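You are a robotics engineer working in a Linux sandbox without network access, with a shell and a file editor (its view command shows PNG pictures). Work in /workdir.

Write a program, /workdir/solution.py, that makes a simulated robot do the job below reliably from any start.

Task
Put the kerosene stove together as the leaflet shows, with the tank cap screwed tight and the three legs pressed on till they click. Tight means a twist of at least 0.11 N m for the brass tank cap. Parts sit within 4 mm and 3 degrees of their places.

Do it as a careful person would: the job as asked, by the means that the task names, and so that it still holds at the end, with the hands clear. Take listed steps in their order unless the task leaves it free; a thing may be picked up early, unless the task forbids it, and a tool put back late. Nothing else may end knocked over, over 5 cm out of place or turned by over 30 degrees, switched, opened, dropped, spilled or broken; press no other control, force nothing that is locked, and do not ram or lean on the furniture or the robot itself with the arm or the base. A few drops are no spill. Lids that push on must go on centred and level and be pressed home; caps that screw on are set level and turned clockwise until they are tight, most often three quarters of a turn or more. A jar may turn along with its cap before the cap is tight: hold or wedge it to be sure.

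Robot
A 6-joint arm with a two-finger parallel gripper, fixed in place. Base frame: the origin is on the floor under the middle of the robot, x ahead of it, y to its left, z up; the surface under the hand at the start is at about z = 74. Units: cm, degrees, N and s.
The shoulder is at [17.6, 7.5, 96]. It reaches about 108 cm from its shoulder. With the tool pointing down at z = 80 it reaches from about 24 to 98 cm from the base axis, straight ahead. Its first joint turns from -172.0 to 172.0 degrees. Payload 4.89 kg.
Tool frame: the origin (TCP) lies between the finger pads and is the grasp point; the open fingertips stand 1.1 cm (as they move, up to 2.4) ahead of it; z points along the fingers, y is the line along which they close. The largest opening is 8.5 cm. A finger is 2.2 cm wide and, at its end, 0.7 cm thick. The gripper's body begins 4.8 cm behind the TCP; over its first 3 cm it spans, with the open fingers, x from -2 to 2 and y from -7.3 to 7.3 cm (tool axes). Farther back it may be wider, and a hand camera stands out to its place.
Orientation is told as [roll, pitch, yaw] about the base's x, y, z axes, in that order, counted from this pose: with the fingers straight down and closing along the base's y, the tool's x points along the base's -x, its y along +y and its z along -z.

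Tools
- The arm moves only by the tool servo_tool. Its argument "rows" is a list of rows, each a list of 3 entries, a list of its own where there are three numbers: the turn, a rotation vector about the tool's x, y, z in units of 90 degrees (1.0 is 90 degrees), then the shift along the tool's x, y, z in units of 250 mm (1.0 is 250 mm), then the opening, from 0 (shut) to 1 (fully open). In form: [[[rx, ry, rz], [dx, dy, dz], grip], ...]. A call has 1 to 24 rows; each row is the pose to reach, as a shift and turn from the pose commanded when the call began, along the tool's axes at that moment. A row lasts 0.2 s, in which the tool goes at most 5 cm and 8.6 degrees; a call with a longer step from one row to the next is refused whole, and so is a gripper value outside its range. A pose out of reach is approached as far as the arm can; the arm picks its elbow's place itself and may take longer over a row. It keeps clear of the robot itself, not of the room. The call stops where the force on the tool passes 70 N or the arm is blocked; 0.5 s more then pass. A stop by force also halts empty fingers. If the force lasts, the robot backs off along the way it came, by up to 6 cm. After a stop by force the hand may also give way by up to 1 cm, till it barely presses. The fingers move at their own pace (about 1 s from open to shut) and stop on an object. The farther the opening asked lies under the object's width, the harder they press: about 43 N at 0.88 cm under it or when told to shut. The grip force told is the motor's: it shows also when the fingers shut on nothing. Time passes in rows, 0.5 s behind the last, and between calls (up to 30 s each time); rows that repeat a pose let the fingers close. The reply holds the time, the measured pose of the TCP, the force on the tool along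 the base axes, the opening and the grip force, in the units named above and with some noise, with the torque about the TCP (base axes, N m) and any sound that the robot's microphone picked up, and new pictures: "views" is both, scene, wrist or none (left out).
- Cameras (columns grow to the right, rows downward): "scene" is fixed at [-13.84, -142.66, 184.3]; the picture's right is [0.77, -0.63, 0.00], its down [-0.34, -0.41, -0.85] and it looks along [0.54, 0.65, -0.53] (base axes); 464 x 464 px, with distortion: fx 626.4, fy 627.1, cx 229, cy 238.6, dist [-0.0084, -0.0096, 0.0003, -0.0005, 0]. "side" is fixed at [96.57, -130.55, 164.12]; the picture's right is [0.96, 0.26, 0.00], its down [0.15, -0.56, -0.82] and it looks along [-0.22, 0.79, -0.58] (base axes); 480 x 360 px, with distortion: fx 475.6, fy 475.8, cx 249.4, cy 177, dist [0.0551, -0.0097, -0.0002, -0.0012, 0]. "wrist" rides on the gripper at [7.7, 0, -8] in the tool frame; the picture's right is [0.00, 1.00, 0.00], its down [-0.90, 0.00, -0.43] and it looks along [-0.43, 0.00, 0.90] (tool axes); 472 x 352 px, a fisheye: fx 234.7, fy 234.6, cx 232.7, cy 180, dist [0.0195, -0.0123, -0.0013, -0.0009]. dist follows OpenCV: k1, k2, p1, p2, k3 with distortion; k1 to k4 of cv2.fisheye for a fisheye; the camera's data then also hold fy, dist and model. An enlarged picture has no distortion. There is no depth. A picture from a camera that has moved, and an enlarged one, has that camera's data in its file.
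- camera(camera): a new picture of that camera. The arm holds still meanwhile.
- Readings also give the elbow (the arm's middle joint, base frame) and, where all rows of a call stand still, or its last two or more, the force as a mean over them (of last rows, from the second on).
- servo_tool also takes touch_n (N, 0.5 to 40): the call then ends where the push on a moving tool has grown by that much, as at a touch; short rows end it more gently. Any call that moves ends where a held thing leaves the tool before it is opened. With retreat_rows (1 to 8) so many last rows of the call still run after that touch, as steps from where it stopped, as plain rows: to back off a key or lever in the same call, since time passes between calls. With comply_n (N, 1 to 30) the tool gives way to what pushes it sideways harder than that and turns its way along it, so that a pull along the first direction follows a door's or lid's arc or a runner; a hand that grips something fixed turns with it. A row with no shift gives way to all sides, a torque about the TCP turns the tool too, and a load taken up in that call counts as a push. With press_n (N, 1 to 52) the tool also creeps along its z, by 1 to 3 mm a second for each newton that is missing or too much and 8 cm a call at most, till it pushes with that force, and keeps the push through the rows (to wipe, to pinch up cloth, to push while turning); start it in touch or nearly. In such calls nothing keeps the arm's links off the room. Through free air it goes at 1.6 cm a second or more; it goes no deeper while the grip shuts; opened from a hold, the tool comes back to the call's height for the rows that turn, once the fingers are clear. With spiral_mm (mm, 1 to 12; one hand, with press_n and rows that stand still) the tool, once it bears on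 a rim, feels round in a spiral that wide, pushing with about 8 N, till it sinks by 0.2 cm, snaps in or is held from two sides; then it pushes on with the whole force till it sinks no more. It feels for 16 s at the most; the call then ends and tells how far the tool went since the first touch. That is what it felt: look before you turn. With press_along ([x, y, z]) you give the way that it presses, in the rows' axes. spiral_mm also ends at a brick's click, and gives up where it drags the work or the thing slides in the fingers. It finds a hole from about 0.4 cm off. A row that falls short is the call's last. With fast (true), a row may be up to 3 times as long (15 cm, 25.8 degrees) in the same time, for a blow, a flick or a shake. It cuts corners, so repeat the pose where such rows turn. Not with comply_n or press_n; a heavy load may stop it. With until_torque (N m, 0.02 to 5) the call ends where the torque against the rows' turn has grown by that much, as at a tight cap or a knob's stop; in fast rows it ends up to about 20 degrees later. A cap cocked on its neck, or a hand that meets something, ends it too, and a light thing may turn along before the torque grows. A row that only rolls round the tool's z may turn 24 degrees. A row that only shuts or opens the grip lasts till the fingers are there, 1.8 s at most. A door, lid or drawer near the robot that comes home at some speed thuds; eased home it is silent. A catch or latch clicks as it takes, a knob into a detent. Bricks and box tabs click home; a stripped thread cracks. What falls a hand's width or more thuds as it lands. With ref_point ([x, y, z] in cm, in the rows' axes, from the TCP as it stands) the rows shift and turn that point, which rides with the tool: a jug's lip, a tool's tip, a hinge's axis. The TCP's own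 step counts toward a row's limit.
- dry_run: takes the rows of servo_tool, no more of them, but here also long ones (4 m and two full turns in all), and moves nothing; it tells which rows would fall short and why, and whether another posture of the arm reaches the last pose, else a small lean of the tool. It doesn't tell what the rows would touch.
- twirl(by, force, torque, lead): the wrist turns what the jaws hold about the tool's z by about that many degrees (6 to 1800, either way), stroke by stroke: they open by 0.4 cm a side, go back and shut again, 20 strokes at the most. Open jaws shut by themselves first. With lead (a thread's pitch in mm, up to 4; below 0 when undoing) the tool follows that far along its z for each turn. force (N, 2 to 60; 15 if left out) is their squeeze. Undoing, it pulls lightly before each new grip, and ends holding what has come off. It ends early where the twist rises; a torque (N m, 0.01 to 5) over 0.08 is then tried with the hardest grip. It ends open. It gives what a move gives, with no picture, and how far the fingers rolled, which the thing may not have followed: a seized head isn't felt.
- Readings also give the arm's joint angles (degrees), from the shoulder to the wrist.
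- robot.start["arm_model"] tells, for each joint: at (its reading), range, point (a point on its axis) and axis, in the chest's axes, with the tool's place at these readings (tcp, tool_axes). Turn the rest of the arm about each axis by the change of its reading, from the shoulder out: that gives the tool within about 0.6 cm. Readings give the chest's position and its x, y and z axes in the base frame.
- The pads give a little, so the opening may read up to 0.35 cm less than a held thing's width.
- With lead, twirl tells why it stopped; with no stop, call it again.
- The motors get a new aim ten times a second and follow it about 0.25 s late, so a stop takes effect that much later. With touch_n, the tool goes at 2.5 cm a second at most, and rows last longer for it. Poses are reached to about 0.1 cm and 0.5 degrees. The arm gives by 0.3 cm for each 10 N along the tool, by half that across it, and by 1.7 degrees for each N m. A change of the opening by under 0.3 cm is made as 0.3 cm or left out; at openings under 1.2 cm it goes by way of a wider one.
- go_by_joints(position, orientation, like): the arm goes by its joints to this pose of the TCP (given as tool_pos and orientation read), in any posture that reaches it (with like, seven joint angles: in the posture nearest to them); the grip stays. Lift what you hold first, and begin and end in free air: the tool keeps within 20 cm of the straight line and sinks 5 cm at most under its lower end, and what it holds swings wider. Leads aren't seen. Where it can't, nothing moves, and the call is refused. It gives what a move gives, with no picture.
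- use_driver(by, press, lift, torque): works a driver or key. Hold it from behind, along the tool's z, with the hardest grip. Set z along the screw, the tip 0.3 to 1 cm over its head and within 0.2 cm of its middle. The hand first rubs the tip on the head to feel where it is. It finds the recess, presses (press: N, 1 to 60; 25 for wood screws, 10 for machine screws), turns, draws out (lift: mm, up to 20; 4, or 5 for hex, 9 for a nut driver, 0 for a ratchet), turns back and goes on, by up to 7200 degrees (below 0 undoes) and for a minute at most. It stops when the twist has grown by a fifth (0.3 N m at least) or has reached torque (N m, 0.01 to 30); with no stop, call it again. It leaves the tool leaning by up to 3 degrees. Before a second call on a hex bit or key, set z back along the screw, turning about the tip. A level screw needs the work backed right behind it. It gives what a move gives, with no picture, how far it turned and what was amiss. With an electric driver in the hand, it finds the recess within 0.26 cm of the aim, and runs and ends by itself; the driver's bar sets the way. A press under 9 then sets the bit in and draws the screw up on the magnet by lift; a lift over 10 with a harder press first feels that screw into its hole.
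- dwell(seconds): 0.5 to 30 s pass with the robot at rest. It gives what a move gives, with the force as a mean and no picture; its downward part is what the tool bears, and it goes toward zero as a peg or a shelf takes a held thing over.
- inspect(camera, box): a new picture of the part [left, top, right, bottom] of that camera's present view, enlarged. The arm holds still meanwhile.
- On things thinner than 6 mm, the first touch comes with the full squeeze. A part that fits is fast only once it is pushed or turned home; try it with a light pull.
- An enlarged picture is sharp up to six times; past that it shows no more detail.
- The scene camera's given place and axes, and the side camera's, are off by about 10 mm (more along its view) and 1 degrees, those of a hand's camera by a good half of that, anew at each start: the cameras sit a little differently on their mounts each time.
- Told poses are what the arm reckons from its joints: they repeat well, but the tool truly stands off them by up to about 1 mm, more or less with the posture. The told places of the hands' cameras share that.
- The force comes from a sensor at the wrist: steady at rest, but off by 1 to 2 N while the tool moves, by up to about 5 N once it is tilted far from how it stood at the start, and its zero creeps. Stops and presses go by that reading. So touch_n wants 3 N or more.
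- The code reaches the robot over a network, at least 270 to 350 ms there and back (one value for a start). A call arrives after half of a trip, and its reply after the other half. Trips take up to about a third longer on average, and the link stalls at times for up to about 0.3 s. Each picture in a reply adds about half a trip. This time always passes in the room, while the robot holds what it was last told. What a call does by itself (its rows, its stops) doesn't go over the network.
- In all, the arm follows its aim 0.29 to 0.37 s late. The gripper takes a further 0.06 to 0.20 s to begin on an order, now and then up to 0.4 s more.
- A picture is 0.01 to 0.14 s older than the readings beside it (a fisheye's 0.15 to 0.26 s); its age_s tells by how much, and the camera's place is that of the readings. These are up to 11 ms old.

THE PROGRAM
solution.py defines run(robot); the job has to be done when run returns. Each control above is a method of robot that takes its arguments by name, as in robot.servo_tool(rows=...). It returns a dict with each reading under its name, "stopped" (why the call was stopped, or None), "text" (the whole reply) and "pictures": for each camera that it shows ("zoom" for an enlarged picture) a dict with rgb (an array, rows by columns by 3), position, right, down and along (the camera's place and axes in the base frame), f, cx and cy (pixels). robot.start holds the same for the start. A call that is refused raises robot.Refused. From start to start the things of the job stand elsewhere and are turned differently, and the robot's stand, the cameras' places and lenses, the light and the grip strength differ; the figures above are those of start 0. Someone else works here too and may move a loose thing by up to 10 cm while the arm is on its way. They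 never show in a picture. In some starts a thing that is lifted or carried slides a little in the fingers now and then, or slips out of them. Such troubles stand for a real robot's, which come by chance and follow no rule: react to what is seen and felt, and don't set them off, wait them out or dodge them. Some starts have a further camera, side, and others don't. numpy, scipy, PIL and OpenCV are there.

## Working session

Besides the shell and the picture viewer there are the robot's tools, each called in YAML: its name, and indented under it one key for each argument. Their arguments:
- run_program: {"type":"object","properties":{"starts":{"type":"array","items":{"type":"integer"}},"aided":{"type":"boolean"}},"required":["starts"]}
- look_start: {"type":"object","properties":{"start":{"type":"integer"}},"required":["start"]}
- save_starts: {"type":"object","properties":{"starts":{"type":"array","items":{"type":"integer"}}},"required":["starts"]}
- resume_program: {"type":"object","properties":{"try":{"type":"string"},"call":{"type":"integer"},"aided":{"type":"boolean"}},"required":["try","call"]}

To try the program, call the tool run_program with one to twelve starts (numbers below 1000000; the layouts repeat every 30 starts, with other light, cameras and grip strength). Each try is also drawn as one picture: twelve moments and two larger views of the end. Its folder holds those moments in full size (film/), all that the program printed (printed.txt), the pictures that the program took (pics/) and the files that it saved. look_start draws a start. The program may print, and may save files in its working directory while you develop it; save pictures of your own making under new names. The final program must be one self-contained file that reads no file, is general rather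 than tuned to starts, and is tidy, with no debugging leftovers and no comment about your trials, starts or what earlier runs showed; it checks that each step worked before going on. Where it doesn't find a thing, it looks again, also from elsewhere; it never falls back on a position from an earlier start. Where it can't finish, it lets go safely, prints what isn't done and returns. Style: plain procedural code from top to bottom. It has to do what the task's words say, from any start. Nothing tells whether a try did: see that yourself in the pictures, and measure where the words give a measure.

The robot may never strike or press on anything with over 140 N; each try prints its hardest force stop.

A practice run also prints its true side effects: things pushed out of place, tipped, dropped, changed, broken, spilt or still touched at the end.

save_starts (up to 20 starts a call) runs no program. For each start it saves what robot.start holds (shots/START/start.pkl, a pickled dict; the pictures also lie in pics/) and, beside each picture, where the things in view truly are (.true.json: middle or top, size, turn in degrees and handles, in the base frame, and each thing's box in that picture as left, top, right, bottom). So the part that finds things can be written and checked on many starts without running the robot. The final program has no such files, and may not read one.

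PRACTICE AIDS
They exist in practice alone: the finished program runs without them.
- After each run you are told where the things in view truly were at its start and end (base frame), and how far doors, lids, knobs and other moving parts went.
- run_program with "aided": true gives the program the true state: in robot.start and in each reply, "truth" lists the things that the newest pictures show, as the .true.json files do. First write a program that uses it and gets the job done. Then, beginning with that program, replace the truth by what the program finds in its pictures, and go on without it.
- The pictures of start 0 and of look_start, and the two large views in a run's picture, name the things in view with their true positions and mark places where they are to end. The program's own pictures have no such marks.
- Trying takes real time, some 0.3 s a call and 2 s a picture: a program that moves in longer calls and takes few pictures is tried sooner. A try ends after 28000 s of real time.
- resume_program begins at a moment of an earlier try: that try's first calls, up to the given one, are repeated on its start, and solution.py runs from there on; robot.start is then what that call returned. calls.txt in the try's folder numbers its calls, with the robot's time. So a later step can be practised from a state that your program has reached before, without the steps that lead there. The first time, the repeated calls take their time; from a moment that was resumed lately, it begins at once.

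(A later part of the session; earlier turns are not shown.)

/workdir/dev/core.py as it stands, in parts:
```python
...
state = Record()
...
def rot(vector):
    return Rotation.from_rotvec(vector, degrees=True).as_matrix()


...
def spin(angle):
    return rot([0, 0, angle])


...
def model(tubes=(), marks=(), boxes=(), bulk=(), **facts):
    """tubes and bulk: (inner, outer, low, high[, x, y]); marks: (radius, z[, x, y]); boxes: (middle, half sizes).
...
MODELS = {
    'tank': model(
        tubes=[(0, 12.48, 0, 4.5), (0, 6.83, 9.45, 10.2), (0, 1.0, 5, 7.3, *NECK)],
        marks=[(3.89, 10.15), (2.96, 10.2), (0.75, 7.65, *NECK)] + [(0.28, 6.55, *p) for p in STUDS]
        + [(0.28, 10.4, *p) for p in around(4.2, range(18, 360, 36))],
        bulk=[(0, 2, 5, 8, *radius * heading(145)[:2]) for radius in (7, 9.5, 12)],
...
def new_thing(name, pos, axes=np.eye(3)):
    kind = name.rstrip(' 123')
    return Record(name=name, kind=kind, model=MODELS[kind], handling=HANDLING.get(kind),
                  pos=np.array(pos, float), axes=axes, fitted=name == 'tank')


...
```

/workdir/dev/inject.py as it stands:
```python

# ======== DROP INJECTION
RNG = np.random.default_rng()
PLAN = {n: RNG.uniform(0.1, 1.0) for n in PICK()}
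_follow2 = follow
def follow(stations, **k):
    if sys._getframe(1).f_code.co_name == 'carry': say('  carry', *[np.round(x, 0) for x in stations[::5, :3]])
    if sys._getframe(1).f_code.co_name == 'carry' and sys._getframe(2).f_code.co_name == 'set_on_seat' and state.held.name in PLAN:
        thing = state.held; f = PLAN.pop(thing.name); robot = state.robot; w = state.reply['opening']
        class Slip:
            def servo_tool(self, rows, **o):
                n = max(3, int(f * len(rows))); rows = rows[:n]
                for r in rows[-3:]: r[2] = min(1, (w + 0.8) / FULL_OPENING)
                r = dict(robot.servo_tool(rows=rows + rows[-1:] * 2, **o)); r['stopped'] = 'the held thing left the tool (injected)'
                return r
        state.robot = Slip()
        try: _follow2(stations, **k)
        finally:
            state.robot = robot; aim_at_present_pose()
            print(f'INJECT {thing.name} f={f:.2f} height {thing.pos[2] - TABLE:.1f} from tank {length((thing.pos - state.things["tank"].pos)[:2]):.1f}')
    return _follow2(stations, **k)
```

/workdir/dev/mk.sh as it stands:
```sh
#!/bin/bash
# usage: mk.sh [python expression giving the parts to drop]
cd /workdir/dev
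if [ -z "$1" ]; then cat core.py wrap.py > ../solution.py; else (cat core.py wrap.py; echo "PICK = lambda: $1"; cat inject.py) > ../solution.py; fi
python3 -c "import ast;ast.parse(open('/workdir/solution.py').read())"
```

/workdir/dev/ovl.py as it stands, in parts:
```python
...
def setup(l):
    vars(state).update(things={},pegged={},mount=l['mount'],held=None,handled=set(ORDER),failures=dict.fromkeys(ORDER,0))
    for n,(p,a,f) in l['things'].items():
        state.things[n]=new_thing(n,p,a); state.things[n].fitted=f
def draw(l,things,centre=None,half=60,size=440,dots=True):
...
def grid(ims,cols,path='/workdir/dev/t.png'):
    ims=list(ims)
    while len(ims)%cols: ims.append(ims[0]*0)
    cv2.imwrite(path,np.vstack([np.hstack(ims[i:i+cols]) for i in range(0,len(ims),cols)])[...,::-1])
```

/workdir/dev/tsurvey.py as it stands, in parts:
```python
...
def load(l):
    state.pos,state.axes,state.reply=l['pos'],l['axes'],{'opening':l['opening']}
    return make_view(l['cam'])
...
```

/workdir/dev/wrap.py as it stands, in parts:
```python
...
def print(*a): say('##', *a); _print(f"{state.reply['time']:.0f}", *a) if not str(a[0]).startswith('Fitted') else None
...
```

run_program:
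  starts: [126,127,128,129,130,131,4712,25805,90210,314159,602214,777777]

```text
start 126: the program ran to its end; ended at 648 s after 300 calls; force stops 0; side effects: none; picture: runs/039_start126/film.png
truly, at the start (base frame, cm): stove tank middle [65.0, -5.0, 79.1], turned -90.0 degrees; narrow flame sleeve middle [45.3, -38.5, 77.3], turned -148.0 degrees; wide flame sleeve middle [49.6, -55.3, 78.1], turned 26.0 degrees; heat jacket middle [74.1, -56.3, 78.9], turned 65.0 degrees; flame spreader middle [52.8, -24.0, 75.1], turned -73.0 degrees; stove top ring middle [70.0, 26.6, 74.8], turned -79.0 degrees; pan support middle [74.0, -28.5, 75.6], turned -45.0 degrees; brass tank cap middle [67.1, 47.2, 74.7], turned 102.0 degrees; stove leg middle [47.5, 25.7, 82.6], turned -93.0 degrees; stove leg middle [47.2, 19.9, 82.6], turned -93.0 degrees; stove leg middle [46.9, 14.1, 82.6], turned -93.0 degrees; stove leaflet middle [94.9, -5.0, 87.3], turned -90.0 degrees; peg board middle [47.2, 19.9, 75.4], turned -93.0 degrees
truly, at the end (base frame, cm): stove tank middle [65.0, -5.0, 79.1], turned -91.0 degrees; narrow flame sleeve middle [65.1, -4.9, 86.7], turned -87.0 degrees; wide flame sleeve middle [65.1, -5.0, 87.5], turned 88.0 degrees; heat jacket middle [65.0, -4.9, 88.3], turned 110.0 degrees; flame spreader middle [65.1, -4.9, 90.5], turned -30.0 degrees; stove top ring middle [65.0, -5.0, 93.0], turned -91.0 degrees; pan support middle [65.0, -5.0, 94.1], turned -1.0 degrees; brass tank cap middle [54.7, -6.7, 81.2], turned 75.0 degrees; stove leg middle [59.5, -14.3, 86.2], turned -48.0 degrees; stove leg middle [59.7, 4.4, 86.2], turned 129.0 degrees; stove leg middle [75.8, -5.1, 86.2], turned -120.0 degrees; stove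 leaflet middle [94.9, -5.0, 87.3], turned -90.0 degrees
Fitted the cap.
Fitted the narrow sleeve.
Fitted the spreader.
Fitted the wide sleeve.
Fitted the jacket.
Fitted the leg 1.
Fitted the leg 2.
Fitted the leg 3.
Fitted the top ring.
Fitted the pan support.
The stove is put together.

start 127: the program ran to its end; ended at 621 s after 287 calls; force stops 0; side effects: none; picture: runs/039_start127/film.png
truly, at the start (base frame, cm): stove tank middle [65.0, -10.0, 79.1], turned -90.0 degrees; narrow flame sleeve middle [50.2, -40.3, 77.3], turned -92.0 degrees; wide flame sleeve middle [52.6, -58.5, 78.1], turned -146.0 degrees; heat jacket middle [78.8, -60.3, 78.9], turned 30.0 degrees; flame spreader middle [46.8, -29.2, 75.1], turned 108.0 degrees; stove top ring middle [68.8, 20.8, 74.8], turned -74.0 degrees; pan support middle [74.0, -33.5, 75.6], turned -45.0 degrees; brass tank cap middle [48.5, 37.6, 74.7], turned 157.0 degrees; stove leg middle [41.7, 20.7, 82.6], turned -76.0 degrees; stove leg middle [43.1, 15.1, 82.6], turned -76.0 degrees; stove leg middle [44.5, 9.5, 82.6], turned -76.0 degrees; peg board middle [43.1, 15.1, 75.4], turned -76.0 degrees
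truly, at the end (base frame, cm): stove tank middle [65.2, -10.3, 79.1], turned -91.0 degrees; narrow flame sleeve middle [65.3, -10.3, 86.7], turned -32.0 degrees; wide flame sleeve middle [65.2, -10.4, 87.5], turned -87.0 degrees; heat jacket middle [65.3, -10.2, 88.3], turned 136.0 degrees; flame spreader middle [65.2, -10.4, 90.5], turned 151.0 degrees; stove top ring middle [65.3, -10.4, 93.0], turned -91.0 degrees; pan support middle [65.3, -10.4, 94.1], turned -1.0 degrees; brass tank cap middle [54.9, -11.9, 81.2], turned 133.0 degrees; stove leg middle [59.6, -19.5, 86.2], turned -32.0 degrees; stove leg middle [60.0, -0.8, 86.2], turned -77.0 degrees; stove leg middle [76.0, -10.6, 86.2], turned 33.0 degrees; stove leaflet middle [95.8, -8.9, 87.3], turned -91.0 degrees
Fitted the cap.
Fitted the narrow sleeve.
Fitted the spreader.
Fitted the wide sleeve.
Fitted the jacket.
Fitted the leg 1.
Fitted the leg 2.
Fitted the leg 3.
Fitted the top ring.
Fitted the pan support.
The stove is put together.

start 128: the program ran to its end; ended at 678 s after 302 calls; force stops 0; side effects: none; picture: runs/039_start128/film.png
truly, at the start (base frame, cm): stove tank middle [70.0, -5.0, 79.1], turned -90.0 degrees; narrow flame sleeve middle [59.2, -26.5, 77.3], turned -87.0 degrees; wide flame sleeve middle [66.5, -50.6, 78.1], turned 68.0 degrees; heat jacket middle [88.4, -52.9, 78.9], turned 144.0 degrees; flame spreader middle [41.4, -21.3, 75.1], turned 81.0 degrees; stove top ring middle [76.1, 25.2, 74.8], turned -87.0 degrees; pan support middle [79.0, -28.5, 75.6], turned -45.0 degrees; brass tank cap middle [37.7, 14.2, 74.7], turned 97.0 degrees; stove leg middle [59.5, 28.3, 82.6], turned -90.0 degrees; stove leg middle [59.5,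 22.5, 82.6], turned -90.0 degrees; stove leg middle [59.5, 16.7, 82.6], turned -90.0 degrees
truly, at the end (base frame, cm): stove tank middle [70.1, -5.1, 79.1], turned -90.0 degrees; narrow flame sleeve middle [70.1, -5.1, 86.7], turned -42.0 degrees; wide flame sleeve middle [70.1, -5.1, 87.5], turned 112.0 degrees; heat jacket middle [70.1, -5.0, 88.3], turned -92.0 degrees; flame spreader middle [70.1, -5.1, 90.5], turned 120.0 degrees; stove top ring middle [70.2, -5.1, 93.0], turned -90.0 degrees; pan support middle [70.2, -5.1, 94.1], turned -90.0 degrees; brass tank cap middle [59.8, -6.9, 81.2], turned 70.0 degrees; stove leg middle [64.7, -14.5, 86.2], turned -44.0 degrees; stove leg middle [64.7, 4.2, 86.2], turned 133.0 degrees; stove leg middle [80.9, -5.1, 86.2], turned -115.0 degrees; stove leaflet middle [101.0, -5.0, 87.3], turned -90.0 degrees; peg board middle [59.5, 22.5, 75.4], turned -90.0 degrees
Again: the cap is no longer where it was seen.
Fitted the cap.
Fitted the narrow sleeve.
Fitted the spreader.
Fitted the wide sleeve.
Fitted the jacket.
Fitted the leg 1.
Fitted the leg 2.
Fitted the leg 3.
Fitted the top ring.
Fitted the pan support.
The stove is put together.

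start 129: the program ran to its end; ended at 656 s after 294 calls; force stops 0; side effects: none; picture: runs/039_start129/film.png
truly, at the start (base frame, cm): stove tank middle [70.0, -5.0, 79.1], turned -90.0 degrees; narrow flame sleeve middle [60.3, -34.3, 77.3], turned -89.0 degrees; wide flame sleeve middle [46.6, -35.9, 78.1], turned 3.0 degrees; heat jacket middle [76.2, -51.4, 78.9], turned -97.0 degrees; flame spreader middle [51.6, -16.5, 75.1], turned -99.0 degrees; stove top ring middle [80.4, 26.1, 74.8], turned -76.0 degrees; pan support middle [79.0, -28.5, 75.6], turned -45.0 degrees; brass tank cap middle [50.3, 24.6, 74.7], turned -105.0 degrees; stove leg middle [58.6, 27.2, 82.6], turned -88.0 degrees; stove leg middle [58.8, 21.4, 82.6], turned -88.0 degrees; stove leg middle [59.0, 15.6, 82.6], turned -88.0 degrees
truly, at the end (base frame, cm): stove tank middle [70.1, -5.9, 79.1], turned -94.0 degrees; narrow flame sleeve middle [70.2, -5.9, 86.7], turned -45.0 degrees; wide flame sleeve middle [70.1, -5.8, 87.5], turned 64.0 degrees; heat jacket middle [70.2, -5.9, 88.3], turned -52.0 degrees; flame spreader middle [70.1, -5.9, 90.5], turned -60.0 degrees; stove top ring middle [70.1, -5.8, 93.0], turned -94.0 degrees; pan support middle [70.1, -5.8, 94.1], turned -4.0 degrees; brass tank cap middle [59.8, -6.9, 81.2], turned -168.0 degrees; stove leg middle [64.0, -14.8, 86.2], turned -43.0 degrees; stove leg middle [65.5, 3.9, 86.2], turned 132.0 degrees; stove leg middle [80.9, -6.7, 86.2], turned -117.0 degrees; stove leaflet middle [101.0, -9.6, 87.3], turned -90.0 degrees; peg board middle [58.8, 21.4, 75.4], turned -88.0 degrees
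Fitted the cap.
Fitted the narrow sleeve.
Fitted the spreader.
Fitted the wide sleeve.
Fitted the jacket.
Fitted the leg 1.
Fitted the leg 2.
Fitted the leg 3.
Fitted the top ring.
Fitted the pan support.
The stove is put together.

start 130: the program ran to its end; ended at 664 s after 297 calls; force stops 0; side effects: none; picture: runs/039_start130/film.png
truly, at the start (base frame, cm): stove tank middle [70.0, 5.0, 79.1], turned -90.0 degrees; narrow flame sleeve middle [52.5, -24.0, 77.3], turned 175.0 degrees; wide flame sleeve middle [57.4, -43.3, 78.1], turned -149.0 degrees; heat jacket middle [89.1, -44.5, 78.9], turned -94.0 degrees; flame spreader middle [43.0, 0.9, 75.1], turned -87.0 degrees; stove top ring middle [78.0, 34.0, 74.8], turned -70.0 degrees; pan support middle [76.7, -19.5, 75.6], turned -46.0 degrees; brass tank cap middle [62.4, 53.7, 74.7], turned 62.0 degrees; stove leg middle [49.8, 31.0, 82.6], turned -121.0 degrees; stove leg middle [46.8, 26.1, 82.6], turned -121.0 degrees; stove leg middle [43.8, 21.1, 82.6], turned -121.0 degrees; peg board middle [46.8, 26.1, 75.4], turned -121.0 degrees
truly, at the end (base frame, cm): stove tank middle [70.0, 5.0, 79.1], turned -90.0 degrees; narrow flame sleeve middle [70.0, 5.0, 86.7], turned -139.0 degrees; wide flame sleeve middle [70.0, 4.9, 87.5], turned -105.0 degrees; heat jacket middle [70.0, 4.9, 88.3], turned -4.0 degrees; flame spreader middle [69.9, 5.0, 90.5], turned -76.0 degrees; stove top ring middle [70.1, 4.9, 93.0], turned -90.0 degrees; pan support middle [70.1, 5.0, 94.1], turned 0.0 degrees; brass tank cap middle [59.7, 3.2, 81.2], turned 39.0 degrees; stove leg middle [64.5, -4.4, 86.2], turned -92.0 degrees; stove leg middle [64.7, 14.3, 86.2], turned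 132.0 degrees; stove leg middle [80.8, 4.9, 86.2], turned -117.0 degrees; stove leaflet middle [100.7, 7.7, 87.3], turned -91.0 degrees
Again: the cap is no longer where it was seen.
Fitted the cap.
Fitted the narrow sleeve.
Fitted the spreader.
Fitted the wide sleeve.
Fitted the jacket.
Fitted the leg 1.
Fitted the leg 2.
Fitted the leg 3.
Fitted the top ring.
Fitted the pan support.
The stove is put together.

start 131: the program ran to its end; ended at 629 s after 295 calls; force stops 0; side effects: none; picture: runs/039_start131/film.png
truly, at the start (base frame, cm): stove tank middle [70.0, -10.0, 79.1], turned -90.0 degrees; narrow flame sleeve middle [49.4, -9.9, 77.3], turned -155.0 degrees; wide flame sleeve middle [53.6, -47.8, 78.1], turned 81.0 degrees; heat jacket middle [74.0, -58.1, 78.9], turned 151.0 degrees; flame spreader middle [49.4, -24.6, 75.1], turned 50.0 degrees; stove top ring middle [73.6, 31.8, 74.8], turned -81.0 degrees; pan support middle [79.0, -33.5, 75.6], turned -45.0 degrees; brass tank cap middle [47.7, 34.5, 74.7], turned 178.0 degrees; stove leg middle [52.0, 17.9, 82.6], turned -119.0 degrees; stove leg middle [49.1, 12.9, 82.6], turned -119.0 degrees; stove leg middle [46.3, 7.8, 82.6], turned -119.0 degrees; peg board middle [49.1, 12.9, 75.4], turned -119.0 degrees
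truly, at the end (base frame, cm): stove tank middle [70.0, -9.9, 79.1], turned -91.0 degrees; narrow flame sleeve middle [70.0, -9.9, 86.7], turned -125.0 degrees; wide flame sleeve middle [70.1, -9.9, 87.5], turned 142.0 degrees; heat jacket middle [70.0, -9.9, 88.3], turned -151.0 degrees; flame spreader middle [70.0, -9.9, 90.5], turned 90.0 degrees; stove top ring middle [70.0, -9.9, 93.0], turned -90.0 degrees; pan support middle [70.0, -9.8, 94.1], turned 0.0 degrees; brass tank cap middle [59.7, -11.6, 81.2], turned 150.0 degrees; stove leg middle [64.5, -19.2, 86.2], turned -75.0 degrees; stove leg middle [64.7, -0.5, 86.2], turned 134.0 degrees; stove leg middle [80.8, -10.0, 86.2], turned -116.0 degrees; stove leaflet middle [101.3, -10.7, 87.3], turned -91.0 degrees
Fitted the cap.
Fitted the narrow sleeve.
Fitted the spreader.
Fitted the wide sleeve.
Fitted the jacket.
Fitted the leg 1.
Fitted the leg 2.
Fitted the leg 3.
Fitted the top ring.
Fitted the pan support.
The stove is put together.

start 4712: the program ran to its end; ended at 691 s after 311 calls; force stops 0; side effects: none; picture: runs/039_start4712/film.png
truly, at the start (base frame, cm): stove tank middle [75.0, -15.0, 79.1], turned -90.0 degrees; narrow flame sleeve middle [55.9, -38.9, 77.3], turned -143.0 degrees; wide flame sleeve middle [70.3, -59.4, 78.1], turned 152.0 degrees; heat jacket middle [92.0, -64.2, 78.9], turned 176.0 degrees; flame spreader middle [53.0, -15.5, 75.1], turned 10.0 degrees; stove top ring middle [82.6, 16.3, 74.8], turned -75.0 degrees; pan support middle [79.9, -37.9, 75.6], turned -67.0 degrees; brass tank cap middle [55.7, 13.7, 74.7], turned -110.0 degrees; stove leg middle [63.9, 16.7, 82.6], turned -88.0 degrees; stove leg middle [64.1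, 10.9, 82.6], turned -88.0 degrees; stove leg middle [64.3, 5.1, 82.6], turned -88.0 degrees; peg board middle [64.1, 10.9, 75.4], turned -88.0 degrees
truly, at the end (base frame, cm): stove tank middle [75.0, -15.2, 79.1], turned -92.0 degrees; narrow flame sleeve middle [75.0, -15.2, 86.7], turned -99.0 degrees; wide flame sleeve middle [75.1, -15.3, 87.5], turned -148.0 degrees; heat jacket middle [75.0, -15.3, 88.3], turned -58.0 degrees; flame spreader middle [75.1, -15.2, 90.5], turned 45.0 degrees; stove top ring middle [75.1, -15.3, 93.0], turned -93.0 degrees; pan support middle [75.1, -15.2, 94.1], turned -2.0 degrees; brass tank cap middle [64.7, -16.6, 81.2], turned -129.0 degrees; stove leg middle [69.3, -24.4, 86.2], turned -29.0 degrees; stove leg middle [70.0, -5.7, 86.2], turned -75.0 degrees; stove leg middle [85.8, -15.7, 86.2], turned 37.0 degrees; stove leaflet middle [106.1, -14.6, 87.3], turned -92.0 degrees; peg board middle [64.1, 10.9, 75.4], turned -88.0 degrees
Again: the cap is no longer where it was seen.
Again: the cap does not sit square in the fingers.
Fitted the cap.
Fitted the narrow sleeve.
Fitted the spreader.
Fitted the wide sleeve.
Fitted the jacket.
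Fitted the leg 1.
Fitted the leg 2.
Fitted the leg 3.
Fitted the top ring.
Fitted the pan support.
The stove is put together.

start 25805: the program ran to its end; ended at 674 s after 323 calls; force stops 0; side effects: none; picture: runs/039_start25805/film.png
truly, at the start (base frame, cm): stove tank middle [75.0, 0.0, 79.1], turned -90.0 degrees; narrow flame sleeve middle [64.9, -29.0, 77.3], turned -92.0 degrees; wide flame sleeve middle [57.3, -43.3, 78.1], turned 81.0 degrees; heat jacket middle [99.6, -48.2, 78.9], turned -32.0 degrees; flame spreader middle [63.6, -18.2, 75.1], turned -92.0 degrees; stove top ring middle [83.7, 33.5, 74.8], turned -68.0 degrees; pan support middle [84.0, -23.5, 75.6], turned -45.0 degrees; brass tank cap middle [63.2, 41.3, 74.7], turned 81.0 degrees; stove leg middle [62.4, 28.7, 82.6], turned -125.0 degrees; stove leg middle [59.1, 24.0, 82.6], turned -125.0 degrees; stove leg middle [55.8, 19.2, 82.6], turned -125.0 degrees; peg board middle [59.1, 24.0, 75.4], turned -125.0 degrees
truly, at the end (base frame, cm): stove tank middle [75.2, 0.0, 79.1], turned -90.0 degrees; narrow flame sleeve middle [75.3, 0.0, 86.7], turned -46.0 degrees; wide flame sleeve middle [75.3, -0.1, 87.5], turned 126.0 degrees; heat jacket middle [75.3, 0.1, 88.3], turned 84.0 degrees; flame spreader middle [75.2, 0.0, 90.5], turned -62.0 degrees; stove top ring middle [75.2, 0.0, 93.0], turned -91.0 degrees; pan support middle [75.2, 0.1, 94.1], turned 0.0 degrees; brass tank cap middle [65.0, -1.8, 81.2], turned 51.0 degrees; stove leg middle [69.8, -9.3, 86.2], turned -79.0 degrees; stove leg middle [69.9, 9.4, 86.2], turned 129.0 degrees; stove leg middle [86.0, 0.0, 86.2], turned -121.0 degrees; stove leaflet middle [104.7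, 12.2, 87.3], turned -99.0 degrees; peg board middle [59.1, 24.0, 75.4], turned -125.0 degrees
Fitted the cap.
Fitted the narrow sleeve.
Fitted the spreader.
Fitted the wide sleeve.
Fitted the jacket.
Fitted the leg 1.
Fitted the leg 2.
Fitted the leg 3.
Again: the top ring left the fingers.
Again: the top ring left the fingers.
Fitted the top ring.
Fitted the pan support.
The stove is put together.

start 90210: the program ran to its end; ended at 682 s after 316 calls; force stops 0; side effects: none; picture: runs/039_start90210/film.png
truly, at the start (base frame, cm): stove tank middle [75.0, -5.0, 79.1], turned -90.0 degrees; narrow flame sleeve middle [60.5, -24.9, 77.3], turned -99.0 degrees; wide flame sleeve middle [73.7, -56.8, 78.1], turned 2.0 degrees; heat jacket middle [95.1, -54.8, 78.9], turned 40.0 degrees; flame spreader middle [52.2, -8.7, 75.1], turned -94.0 degrees; stove top ring middle [83.5, 25.6, 74.8], turned -71.0 degrees; pan support middle [83.3, -29.6, 75.6], turned -50.0 degrees; brass tank cap middle [52.5, -0.2, 74.7], turned 138.0 degrees; stove leg middle [63.4, 24.2, 82.6], turned -113.0 degrees; stove leg middle [61.1, 18.8, 82.6], turned -113.0 degrees; stove leg middle [58.8, 13.5, 82.6], turned -113.0 degrees
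truly, at the end (base frame, cm): stove tank middle [74.7, -5.0, 79.1], turned -90.0 degrees; narrow flame sleeve middle [74.7, -5.0, 86.7], turned -66.0 degrees; wide flame sleeve middle [74.8, -5.1, 87.5], turned 58.0 degrees; heat jacket middle [74.7, -5.0, 88.3], turned 161.0 degrees; flame spreader middle [74.7, -5.0, 90.5], turned -76.0 degrees; stove top ring middle [74.7, -5.1, 93.0], turned -90.0 degrees; pan support middle [74.7, -5.1, 94.1], turned -1.0 degrees; brass tank cap middle [64.4, -6.7, 81.2], turned -139.0 degrees; stove leg middle [69.2, -14.3, 86.2], turned -69.0 degrees; stove leg middle [69.4, 4.4, 86.2], turned 146.0 degrees; stove leg middle [85.5, -5.1, 86.2], turned -108.0 degrees; stove leaflet middle [104.9, -5.0, 87.3], turned -90.0 degrees; peg board middle [61.1, 18.8, 75.4], turned -113.0 degrees
Fitted the cap.
Fitted the narrow sleeve.
Fitted the spreader.
Again: the wide sleeve left the fingers.
Fitted the wide sleeve.
Fitted the jacket.
Fitted the leg 1.
Fitted the leg 2.
Fitted the leg 3.
Fitted the top ring.
Fitted the pan support.
The stove is put together.

start 314159: the program ran to its end; ended at 626 s after 288 calls; force stops 0; side effects: none; picture: runs/039_start314159/film.png
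truly, at the start (base frame, cm): stove tank middle [65.0, 0.0, 79.1], turned -90.0 degrees; narrow flame sleeve middle [34.7, -19.2, 77.3], turned 166.0 degrees; wide flame sleeve middle [46.0, -43.8, 78.1], turned 149.0 degrees; heat jacket middle [74.2, -51.5, 78.9], turned 114.0 degrees; flame spreader middle [52.4, -24.4, 75.1], turned -64.0 degrees; stove top ring middle [74.3, 30.9, 74.8], turned -52.0 degrees; pan support middle [74.0, -23.5, 75.6], turned -45.0 degrees; brass tank cap middle [63.6, 52.0, 74.7], turned -134.0 degrees; stove leg middle [51.3, 29.0, 82.6], turned -109.0 degrees; stove leg middle [49.5, 23.6, 82.6], turned -109.0 degrees; stove leg middle [47.6, 18.1, 82.6], turned -109.0 degrees
truly, at the end (base frame, cm): stove tank middle [65.1, -0.5, 79.1], turned -92.0 degrees; narrow flame sleeve middle [65.1, -0.5, 86.7], turned -150.0 degrees; wide flame sleeve middle [65.1, -0.4, 87.5], turned -152.0 degrees; heat jacket middle [65.1, -0.5, 88.3], turned 159.0 degrees; flame spreader middle [65.1, -0.5, 90.5], turned -29.0 degrees; stove top ring middle [65.1, -0.5, 93.0], turned -93.0 degrees; pan support middle [65.1, -0.6, 94.1], turned -2.0 degrees; brass tank cap middle [54.8, -1.8, 81.2], turned -158.0 degrees; stove leg middle [59.3, -9.6, 86.2], turned -65.0 degrees; stove leg middle [60.1, 9.1, 86.2], turned 126.0 degrees; stove leg middle [75.9, -0.9, 86.2], turned -122.0 degrees; stove leaflet middle [95.7, -5.4, 87.3], turned -90.0 degrees; peg board middle [49.5, 23.6, 75.4], turned -109.0 degrees
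Fitted the cap.
Fitted the narrow sleeve.
Fitted the spreader.
Fitted the wide sleeve.
Fitted the jacket.
Fitted the leg 1.
Fitted the leg 2.
Fitted the leg 3.
Fitted the top ring.
Fitted the pan support.
The stove is put together.

start 602214: the program ran to its end; ended at 649 s after 298 calls; force stops 0; side effects: none; picture: runs/039_start602214/film.png
truly, at the start (base frame, cm): stove tank middle [66.5, -13.8, 79.1], turned -84.0 degrees; narrow flame sleeve middle [50.7, -46.1, 77.3], turned -64.0 degrees; wide flame sleeve middle [47.4, -66.8, 78.1], turned -71.0 degrees; heat jacket middle [82.3, -64.5, 78.9], turned 122.0 degrees; flame spreader middle [36.5, -22.9, 75.1], turned 4.0 degrees; stove top ring middle [75.8, 27.2, 74.8], turned 171.0 degrees; pan support middle [71.9, -42.8, 75.6], turned 103.0 degrees; brass tank cap middle [41.1, -11.2, 74.7], turned -15.0 degrees; stove leg middle [56.2, 19.1, 82.6], turned -94.0 degrees; stove leg middle [55.9, 13.3, 82.6], turned -94.0 degrees; stove leg middle [55.5, 7.5, 82.6], turned -94.0 degrees; peg board middle [55.9, 13.3, 75.4], turned -94.0 degrees
truly, at the end (base frame, cm): stove tank middle [66.5, -13.8, 79.1], turned -84.0 degrees; narrow flame sleeve middle [66.5, -13.8, 86.7], turned -5.0 degrees; wide flame sleeve middle [66.6, -13.7, 87.5], turned 2.0 degrees; heat jacket middle [66.6, -13.8, 88.3], turned -108.0 degrees; flame spreader middle [66.6, -13.8, 90.5], turned 60.0 degrees; stove top ring middle [66.4, -13.8, 93.1], turned 155.0 degrees; pan support middle [66.5, -13.8, 94.1], turned 95.0 degrees; brass tank cap middle [56.5, -16.5, 81.2], turned 17.0 degrees; stove leg middle [62.1, -23.6, 86.2], turned -43.0 degrees; stove leg middle [60.3,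 -5.0, 86.2], turned 134.0 degrees; stove leg middle [77.3, -12.7, 86.2], turned 37.0 degrees; stove leaflet middle [96.6, -5.7, 87.3], turned -93.0 degrees; peg board middle [55.9, 13.3, 75.4], turned -94.0 degrees
Fitted the cap.
Fitted the narrow sleeve.
Fitted the spreader.
Fitted the wide sleeve.
Fitted the jacket.
Fitted the leg 1.
Fitted the leg 2.
Fitted the leg 3.
Fitted the top ring.
Fitted the pan support.
The stove is put together.

start 777777: the program ran to its end; ended at 656 s after 293 calls; force stops 0; side effects: none; picture: runs/039_start777777/film.png
truly, at the start (base frame, cm): stove tank middle [73.9, 1.0, 79.1], turned -94.0 degrees; narrow flame sleeve middle [58.3, -30.8, 77.3], turned 121.0 degrees; wide flame sleeve middle [50.1, -42.9, 78.1], turned 90.0 degrees; heat jacket middle [72.8, -52.0, 78.9], turned 62.0 degrees; flame spreader middle [48.4, -14.1, 75.1], turned 2.0 degrees; stove top ring middle [74.2, 34.3, 74.8], turned 87.0 degrees; pan support middle [79.0, -23.5, 75.6], turned -45.0 degrees; brass tank cap middle [53.7, 33.6, 74.7], turned -119.0 degrees; stove leg middle [47.1, 24.4, 82.6], turned -55.0 degrees; stove leg middle [50.4, 19.6, 82.6], turned -55.0 degrees; stove leg middle [53.8, 14.9, 82.6], turned -55.0 degrees; peg board middle [50.4, 19.6, 75.4], turned -55.0 degrees
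truly, at the end (base frame, cm): stove tank middle [73.8, 0.4, 79.1], turned -99.0 degrees; narrow flame sleeve middle [73.8, 0.3, 86.7], turned -178.0 degrees; wide flame sleeve middle [73.8, 0.3, 87.5], turned 151.0 degrees; heat jacket middle [73.8, 0.4, 88.3], turned 107.0 degrees; flame spreader middle [73.8, 0.4, 90.5], turned 30.0 degrees; stove top ring middle [73.8, 0.3, 93.0], turned 22.0 degrees; pan support middle [73.8, 0.3, 94.1], turned -9.0 degrees; brass tank cap middle [63.4, 0.1, 81.2], turned -137.0 degrees; stove leg middle [67.0, -8.1, 86.2], turned -18.0 degrees; stove leg middle [69.8, 10.4, 86.2], turned -78.0 degrees; stove leg middle [84.4, -1.3, 86.2], turned 32.0 degrees; stove leaflet middle [100.5, -2.8, 87.3], turned -88.0 degrees
Fitted the cap.
Fitted the narrow sleeve.
Fitted the spreader.
Fitted the wide sleeve.
Fitted the jacket.
Fitted the leg 1.
Fitted the leg 2.
Fitted the leg 3.
Fitted the top ring.
Fitted the pan support.
The stove is put together.
```

```bash
cd /workdir; dev/mk.sh; python3 - <<'E'
import json,glob,re
for d in sorted(glob.glob('shots/*'),key=lambda s:int(s.split('/')[-1])):
    T={}
    for f in glob.glob(d+'/**/*.true.json',recursive=True):
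        j=json.load(open(f))
        for u in (j if isinstance(j,list) else j.get('things',[])): T[u['name']]=u
    l,t=T.get('stove leaflet'),T.get('stove tank')
    if l and t: print(d,l.get('centre'),l.get('yaw'),l.get('size'),'rel',round(l['centre'][0]-t['centre'][0],1),round(l['centre'][1]-t['centre'][1],1))
E
```

```text
shots/25 [95.0, 0.7, 87.3] -90.0 [42.0, 19.3, 26.5] rel 30.0 -4.3
```

run_program:
  starts: [114,116]
  aided: true

```text
start 114: the program ran to its end; ended at 610 s after 289 calls; force stops 0; side effects: none; picture: runs/040_start114/film.png
truly, at the start (base frame, cm): stove tank middle [66.5, -13.8, 79.1], turned -84.0 degrees; narrow flame sleeve middle [50.7, -46.1, 77.3], turned -64.0 degrees; wide flame sleeve middle [47.4, -66.8, 78.1], turned -71.0 degrees; heat jacket middle [82.3, -64.5, 78.9], turned 122.0 degrees; flame spreader middle [36.5, -22.9, 75.1], turned 4.0 degrees; stove top ring middle [75.8, 27.2, 74.8], turned 171.0 degrees; pan support middle [71.9, -42.8, 75.6], turned 103.0 degrees; brass tank cap middle [41.1, -11.2, 74.7], turned -15.0 degrees; stove leg middle [56.2, 19.1, 82.6], turned -94.0 degrees; stove leg middle [55.9, 13.3, 82.6], turned -94.0 degrees; stove leg middle [55.5, 7.5, 82.6], turned -94.0 degrees; peg board middle [55.9, 13.3, 75.4], turned -94.0 degrees
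truly, at the end (base frame, cm): stove tank middle [66.2, -13.9, 79.1], turned -84.0 degrees; narrow flame sleeve middle [66.3, -13.9, 86.7], turned -5.0 degrees; wide flame sleeve middle [66.2, -13.9, 87.5], turned 4.0 degrees; heat jacket middle [66.3, -13.9, 88.3], turned -109.0 degrees; flame spreader middle [66.3, -13.9, 90.5], turned 61.0 degrees; stove top ring middle [66.2, -13.8, 93.0], turned 155.0 degrees; pan support middle [66.2, -13.8, 94.1], turned 95.0 degrees; brass tank cap middle [56.2, -16.7, 81.2], turned 17.0 degrees; stove leg middle [61.8, -23.7, 86.2], turned -42.0 degrees; stove leg middle [59.9, -5.1, 86.2], turned 136.0 degrees; stove leg middle [77.0, -12.8, 86.2], turned 37.0 degrees; stove leaflet middle [94.8, -3.4, 87.3], turned -100.0 degrees; peg board middle [55.9, 13.3, 75.4], turned -94.0 degrees
608 The stove is put together.
cpu 40 pics 96

start 116: the program ran to its end; ended at 624 s after 284 calls; force stops 0; side effects: none; picture: runs/040_start116/film.png
truly, at the start (base frame, cm): stove tank middle [75.0, 0.0, 79.1], turned -90.0 degrees; narrow flame sleeve middle [57.4, -36.0, 77.3], turned 22.0 degrees; wide flame sleeve middle [54.6, -48.9, 78.1], turned -105.0 degrees; heat jacket middle [97.3, -47.0, 78.9], turned -93.0 degrees; flame spreader middle [51.8, -0.8, 75.1], turned -135.0 degrees; stove top ring middle [84.2, 32.8, 74.8], turned -86.0 degrees; pan support middle [82.5, -24.2, 75.6], turned -50.0 degrees; brass tank cap middle [64.8, 46.1, 74.7], turned 160.0 degrees; stove leg middle [58.7, 30.3, 82.6], turned -105.0 degrees; stove leg middle [57.2, 24.7, 82.6], turned -105.0 degrees; stove leg middle [55.8, 19.1, 82.6], turned -105.0 degrees
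truly, at the end (base frame, cm): stove tank middle [75.2, -0.9, 79.1], turned -95.0 degrees; narrow flame sleeve middle [75.3, -0.9, 86.7], turned 82.0 degrees; wide flame sleeve middle [75.3, -0.9, 87.5], turned -45.0 degrees; heat jacket middle [75.3, -0.9, 88.3], turned 25.0 degrees; flame spreader middle [75.3, -0.9, 90.5], turned -119.0 degrees; stove top ring middle [75.3, -0.9, 93.0], turned -95.0 degrees; pan support middle [75.3, -0.9, 94.1], turned -5.0 degrees; brass tank cap middle [64.9, -1.7, 81.2], turned 110.0 degrees; stove leg middle [69.0, -9.7, 86.2], turned -64.0 degrees; stove leg middle [70.8, 8.9, 86.2], turned 130.0 degrees; stove leg middle [86.0, -1.9, 86.2], turned -121.0 degrees; stove leaflet middle [104.2, 12.4, 87.3], turned -105.0 degrees
621 The stove is put together.
cpu 39 pics 95
```

```bash
cd /workdir; python3 - <<'E'
import pickle
for s in (114,116):
    L=pickle.load(open(f'runs/040_start{s}/log.pkl','rb')); last=None
    for i,l in enumerate(L):
        for u in l['truth'] or []:
            if 'leaflet' in u['name']:
                cur=(u['centre'],u['yaw'])
                if cur!=last: print(s,i,round(l['time']),l['tag'],l['held'],cur,u['size'],'prev seen',lasti if last else None, l['pos'].round(1))
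                last=cur; lasti=i
E
```

```text
114 1 6 find_everything survey None ([94.9, -15.0, 87.3], -90.0) [42.0, 19.3, 26.5] prev seen None [ 72.  -37.9 112. ]
114 48 321 set_on_seat line_up jacket ([94.8, -3.4, 87.3], -100.0) [42.0, 19.3, 26.5] prev seen 43 [ 66.1 -19.7 104.9]
116 2 8 find_everything survey None ([106.0, -2.7, 87.3], -91.0) [42.0, 19.3, 26.5] prev seen None [ 76.  -0. 112.]
116 47 327 set_on_seat line_up jacket ([104.2, 12.4, 87.3], -105.0) [42.0, 19.3, 26.5] prev seen 46 [ 75.   -7.  104.8]
```

View /workdir/runs/040_start114/film.png

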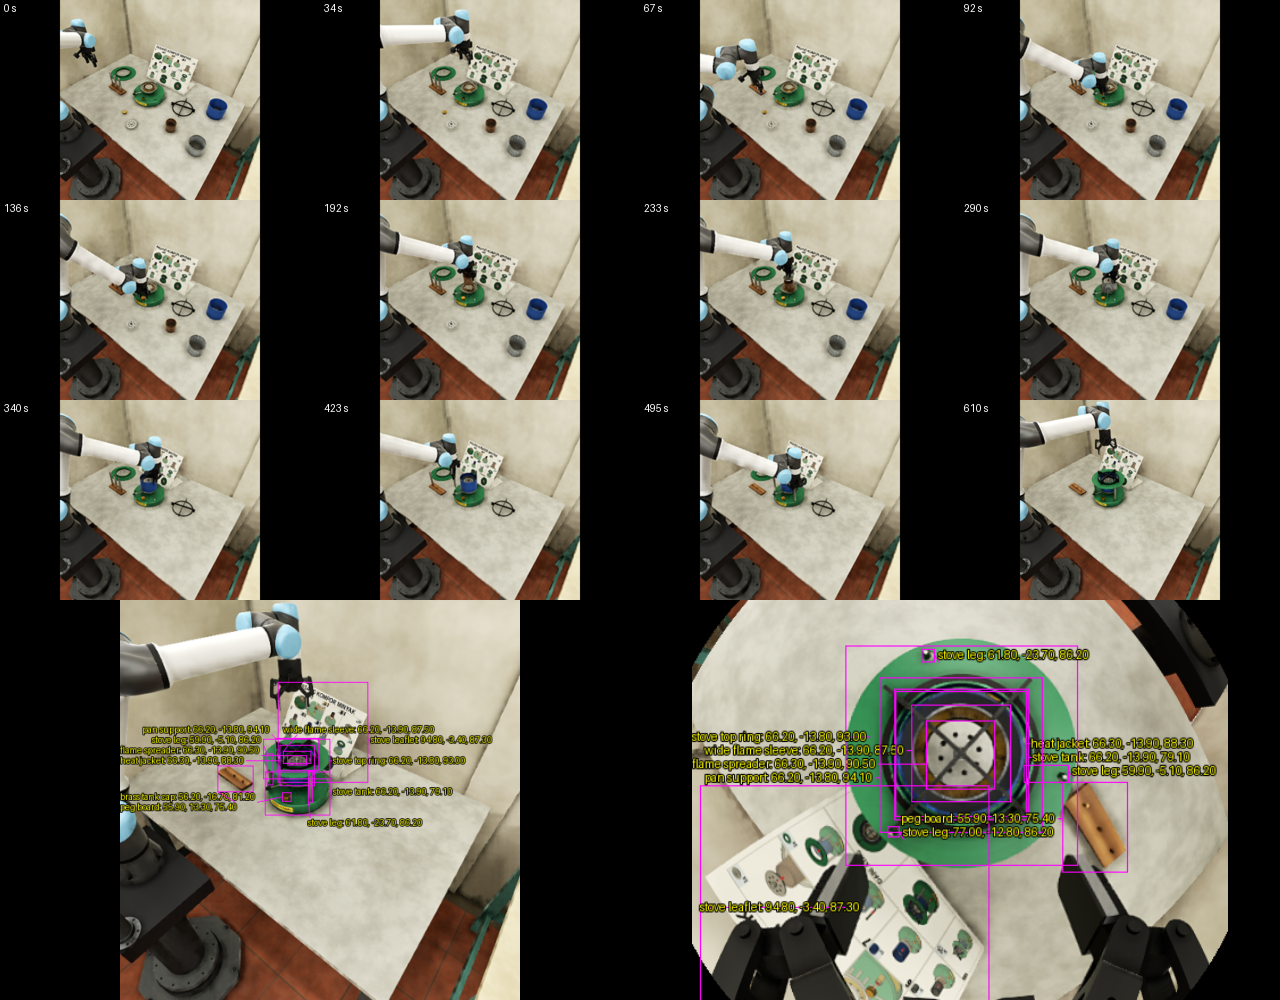

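```bash
cd /workdir; grep -E "choose_grasp \['jacket|carry" runs/040_start114/trace.txt runs/040_start116/trace.txt | grep -A1 jacket | cut -c1-230; cat > dev/o1.py <<'E'
exec(open('/workdir/dev/ovl.py').read())
ims=[]
for r,idx in (('040_start114',(1,2,5,6)),('040_start116',(1,2,5,6))):
  L=pickle.load(open(f'/workdir/runs/{r}/log.pkl','rb'))
  u=[u for l in L[:6] for u in l['truth'] if 'leaflet' in u['name']][0]
  for i in idx:
    setup(L[i]); state.mount=L[20]['mount']
    MODELS['leaflet']=model(boxes=[([0,0,0],[0.1,21,16.2])],bulk=[(0,1,0,1)],period=0,colour=None,skin=[],rims=[])
    t=new_thing('leaflet',u['centre'],spin(u['yaw']+90)@rot([0,35.5,0]))
    ims.append(draw(L[i],[t],None,110,380,dots=True)[48:-48])
grid(ims,4)
E
python3 dev/o1.py
```

```text
runs/040_start114/trace.txt: 297.1 choose_grasp ['jacket'] -> (array([-4.81,  4.06, 10.66]), array([-130.18,   -6.45,   -7.64,    0.  ]), 3.10530792283386, 0)
runs/040_start114/trace.txt: 321.0   carry [ 77. -60.  88.] [ 78. -55.  90.] [ 79. -49.  91.] [ 79. -43.  91.] [ 80. -37.  91.] [ 78. -32.  94.] [ 74. -28. 105.] [ 70. -24. 105.] [ 66. -20. 105.]
--
runs/040_start116/trace.txt: 302.2 choose_grasp ['jacket'] -> (array([-5.66,  2.91, 10.58]), array([-117.24,   -7.32,  -14.23,    0.  ]), 3.5469815430352316, 0)
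runs/040_start116/trace.txt: 326.6   carry [ 92. -44.  88.] [ 92. -38.  87.] [ 92. -33.  90.] [ 92. -27.  91.] [ 93. -21.  91.] [ 89. -17.  94.] [ 84. -14. 105.] [ 80. -10. 105.] [ 75.  -7. 105.]
```

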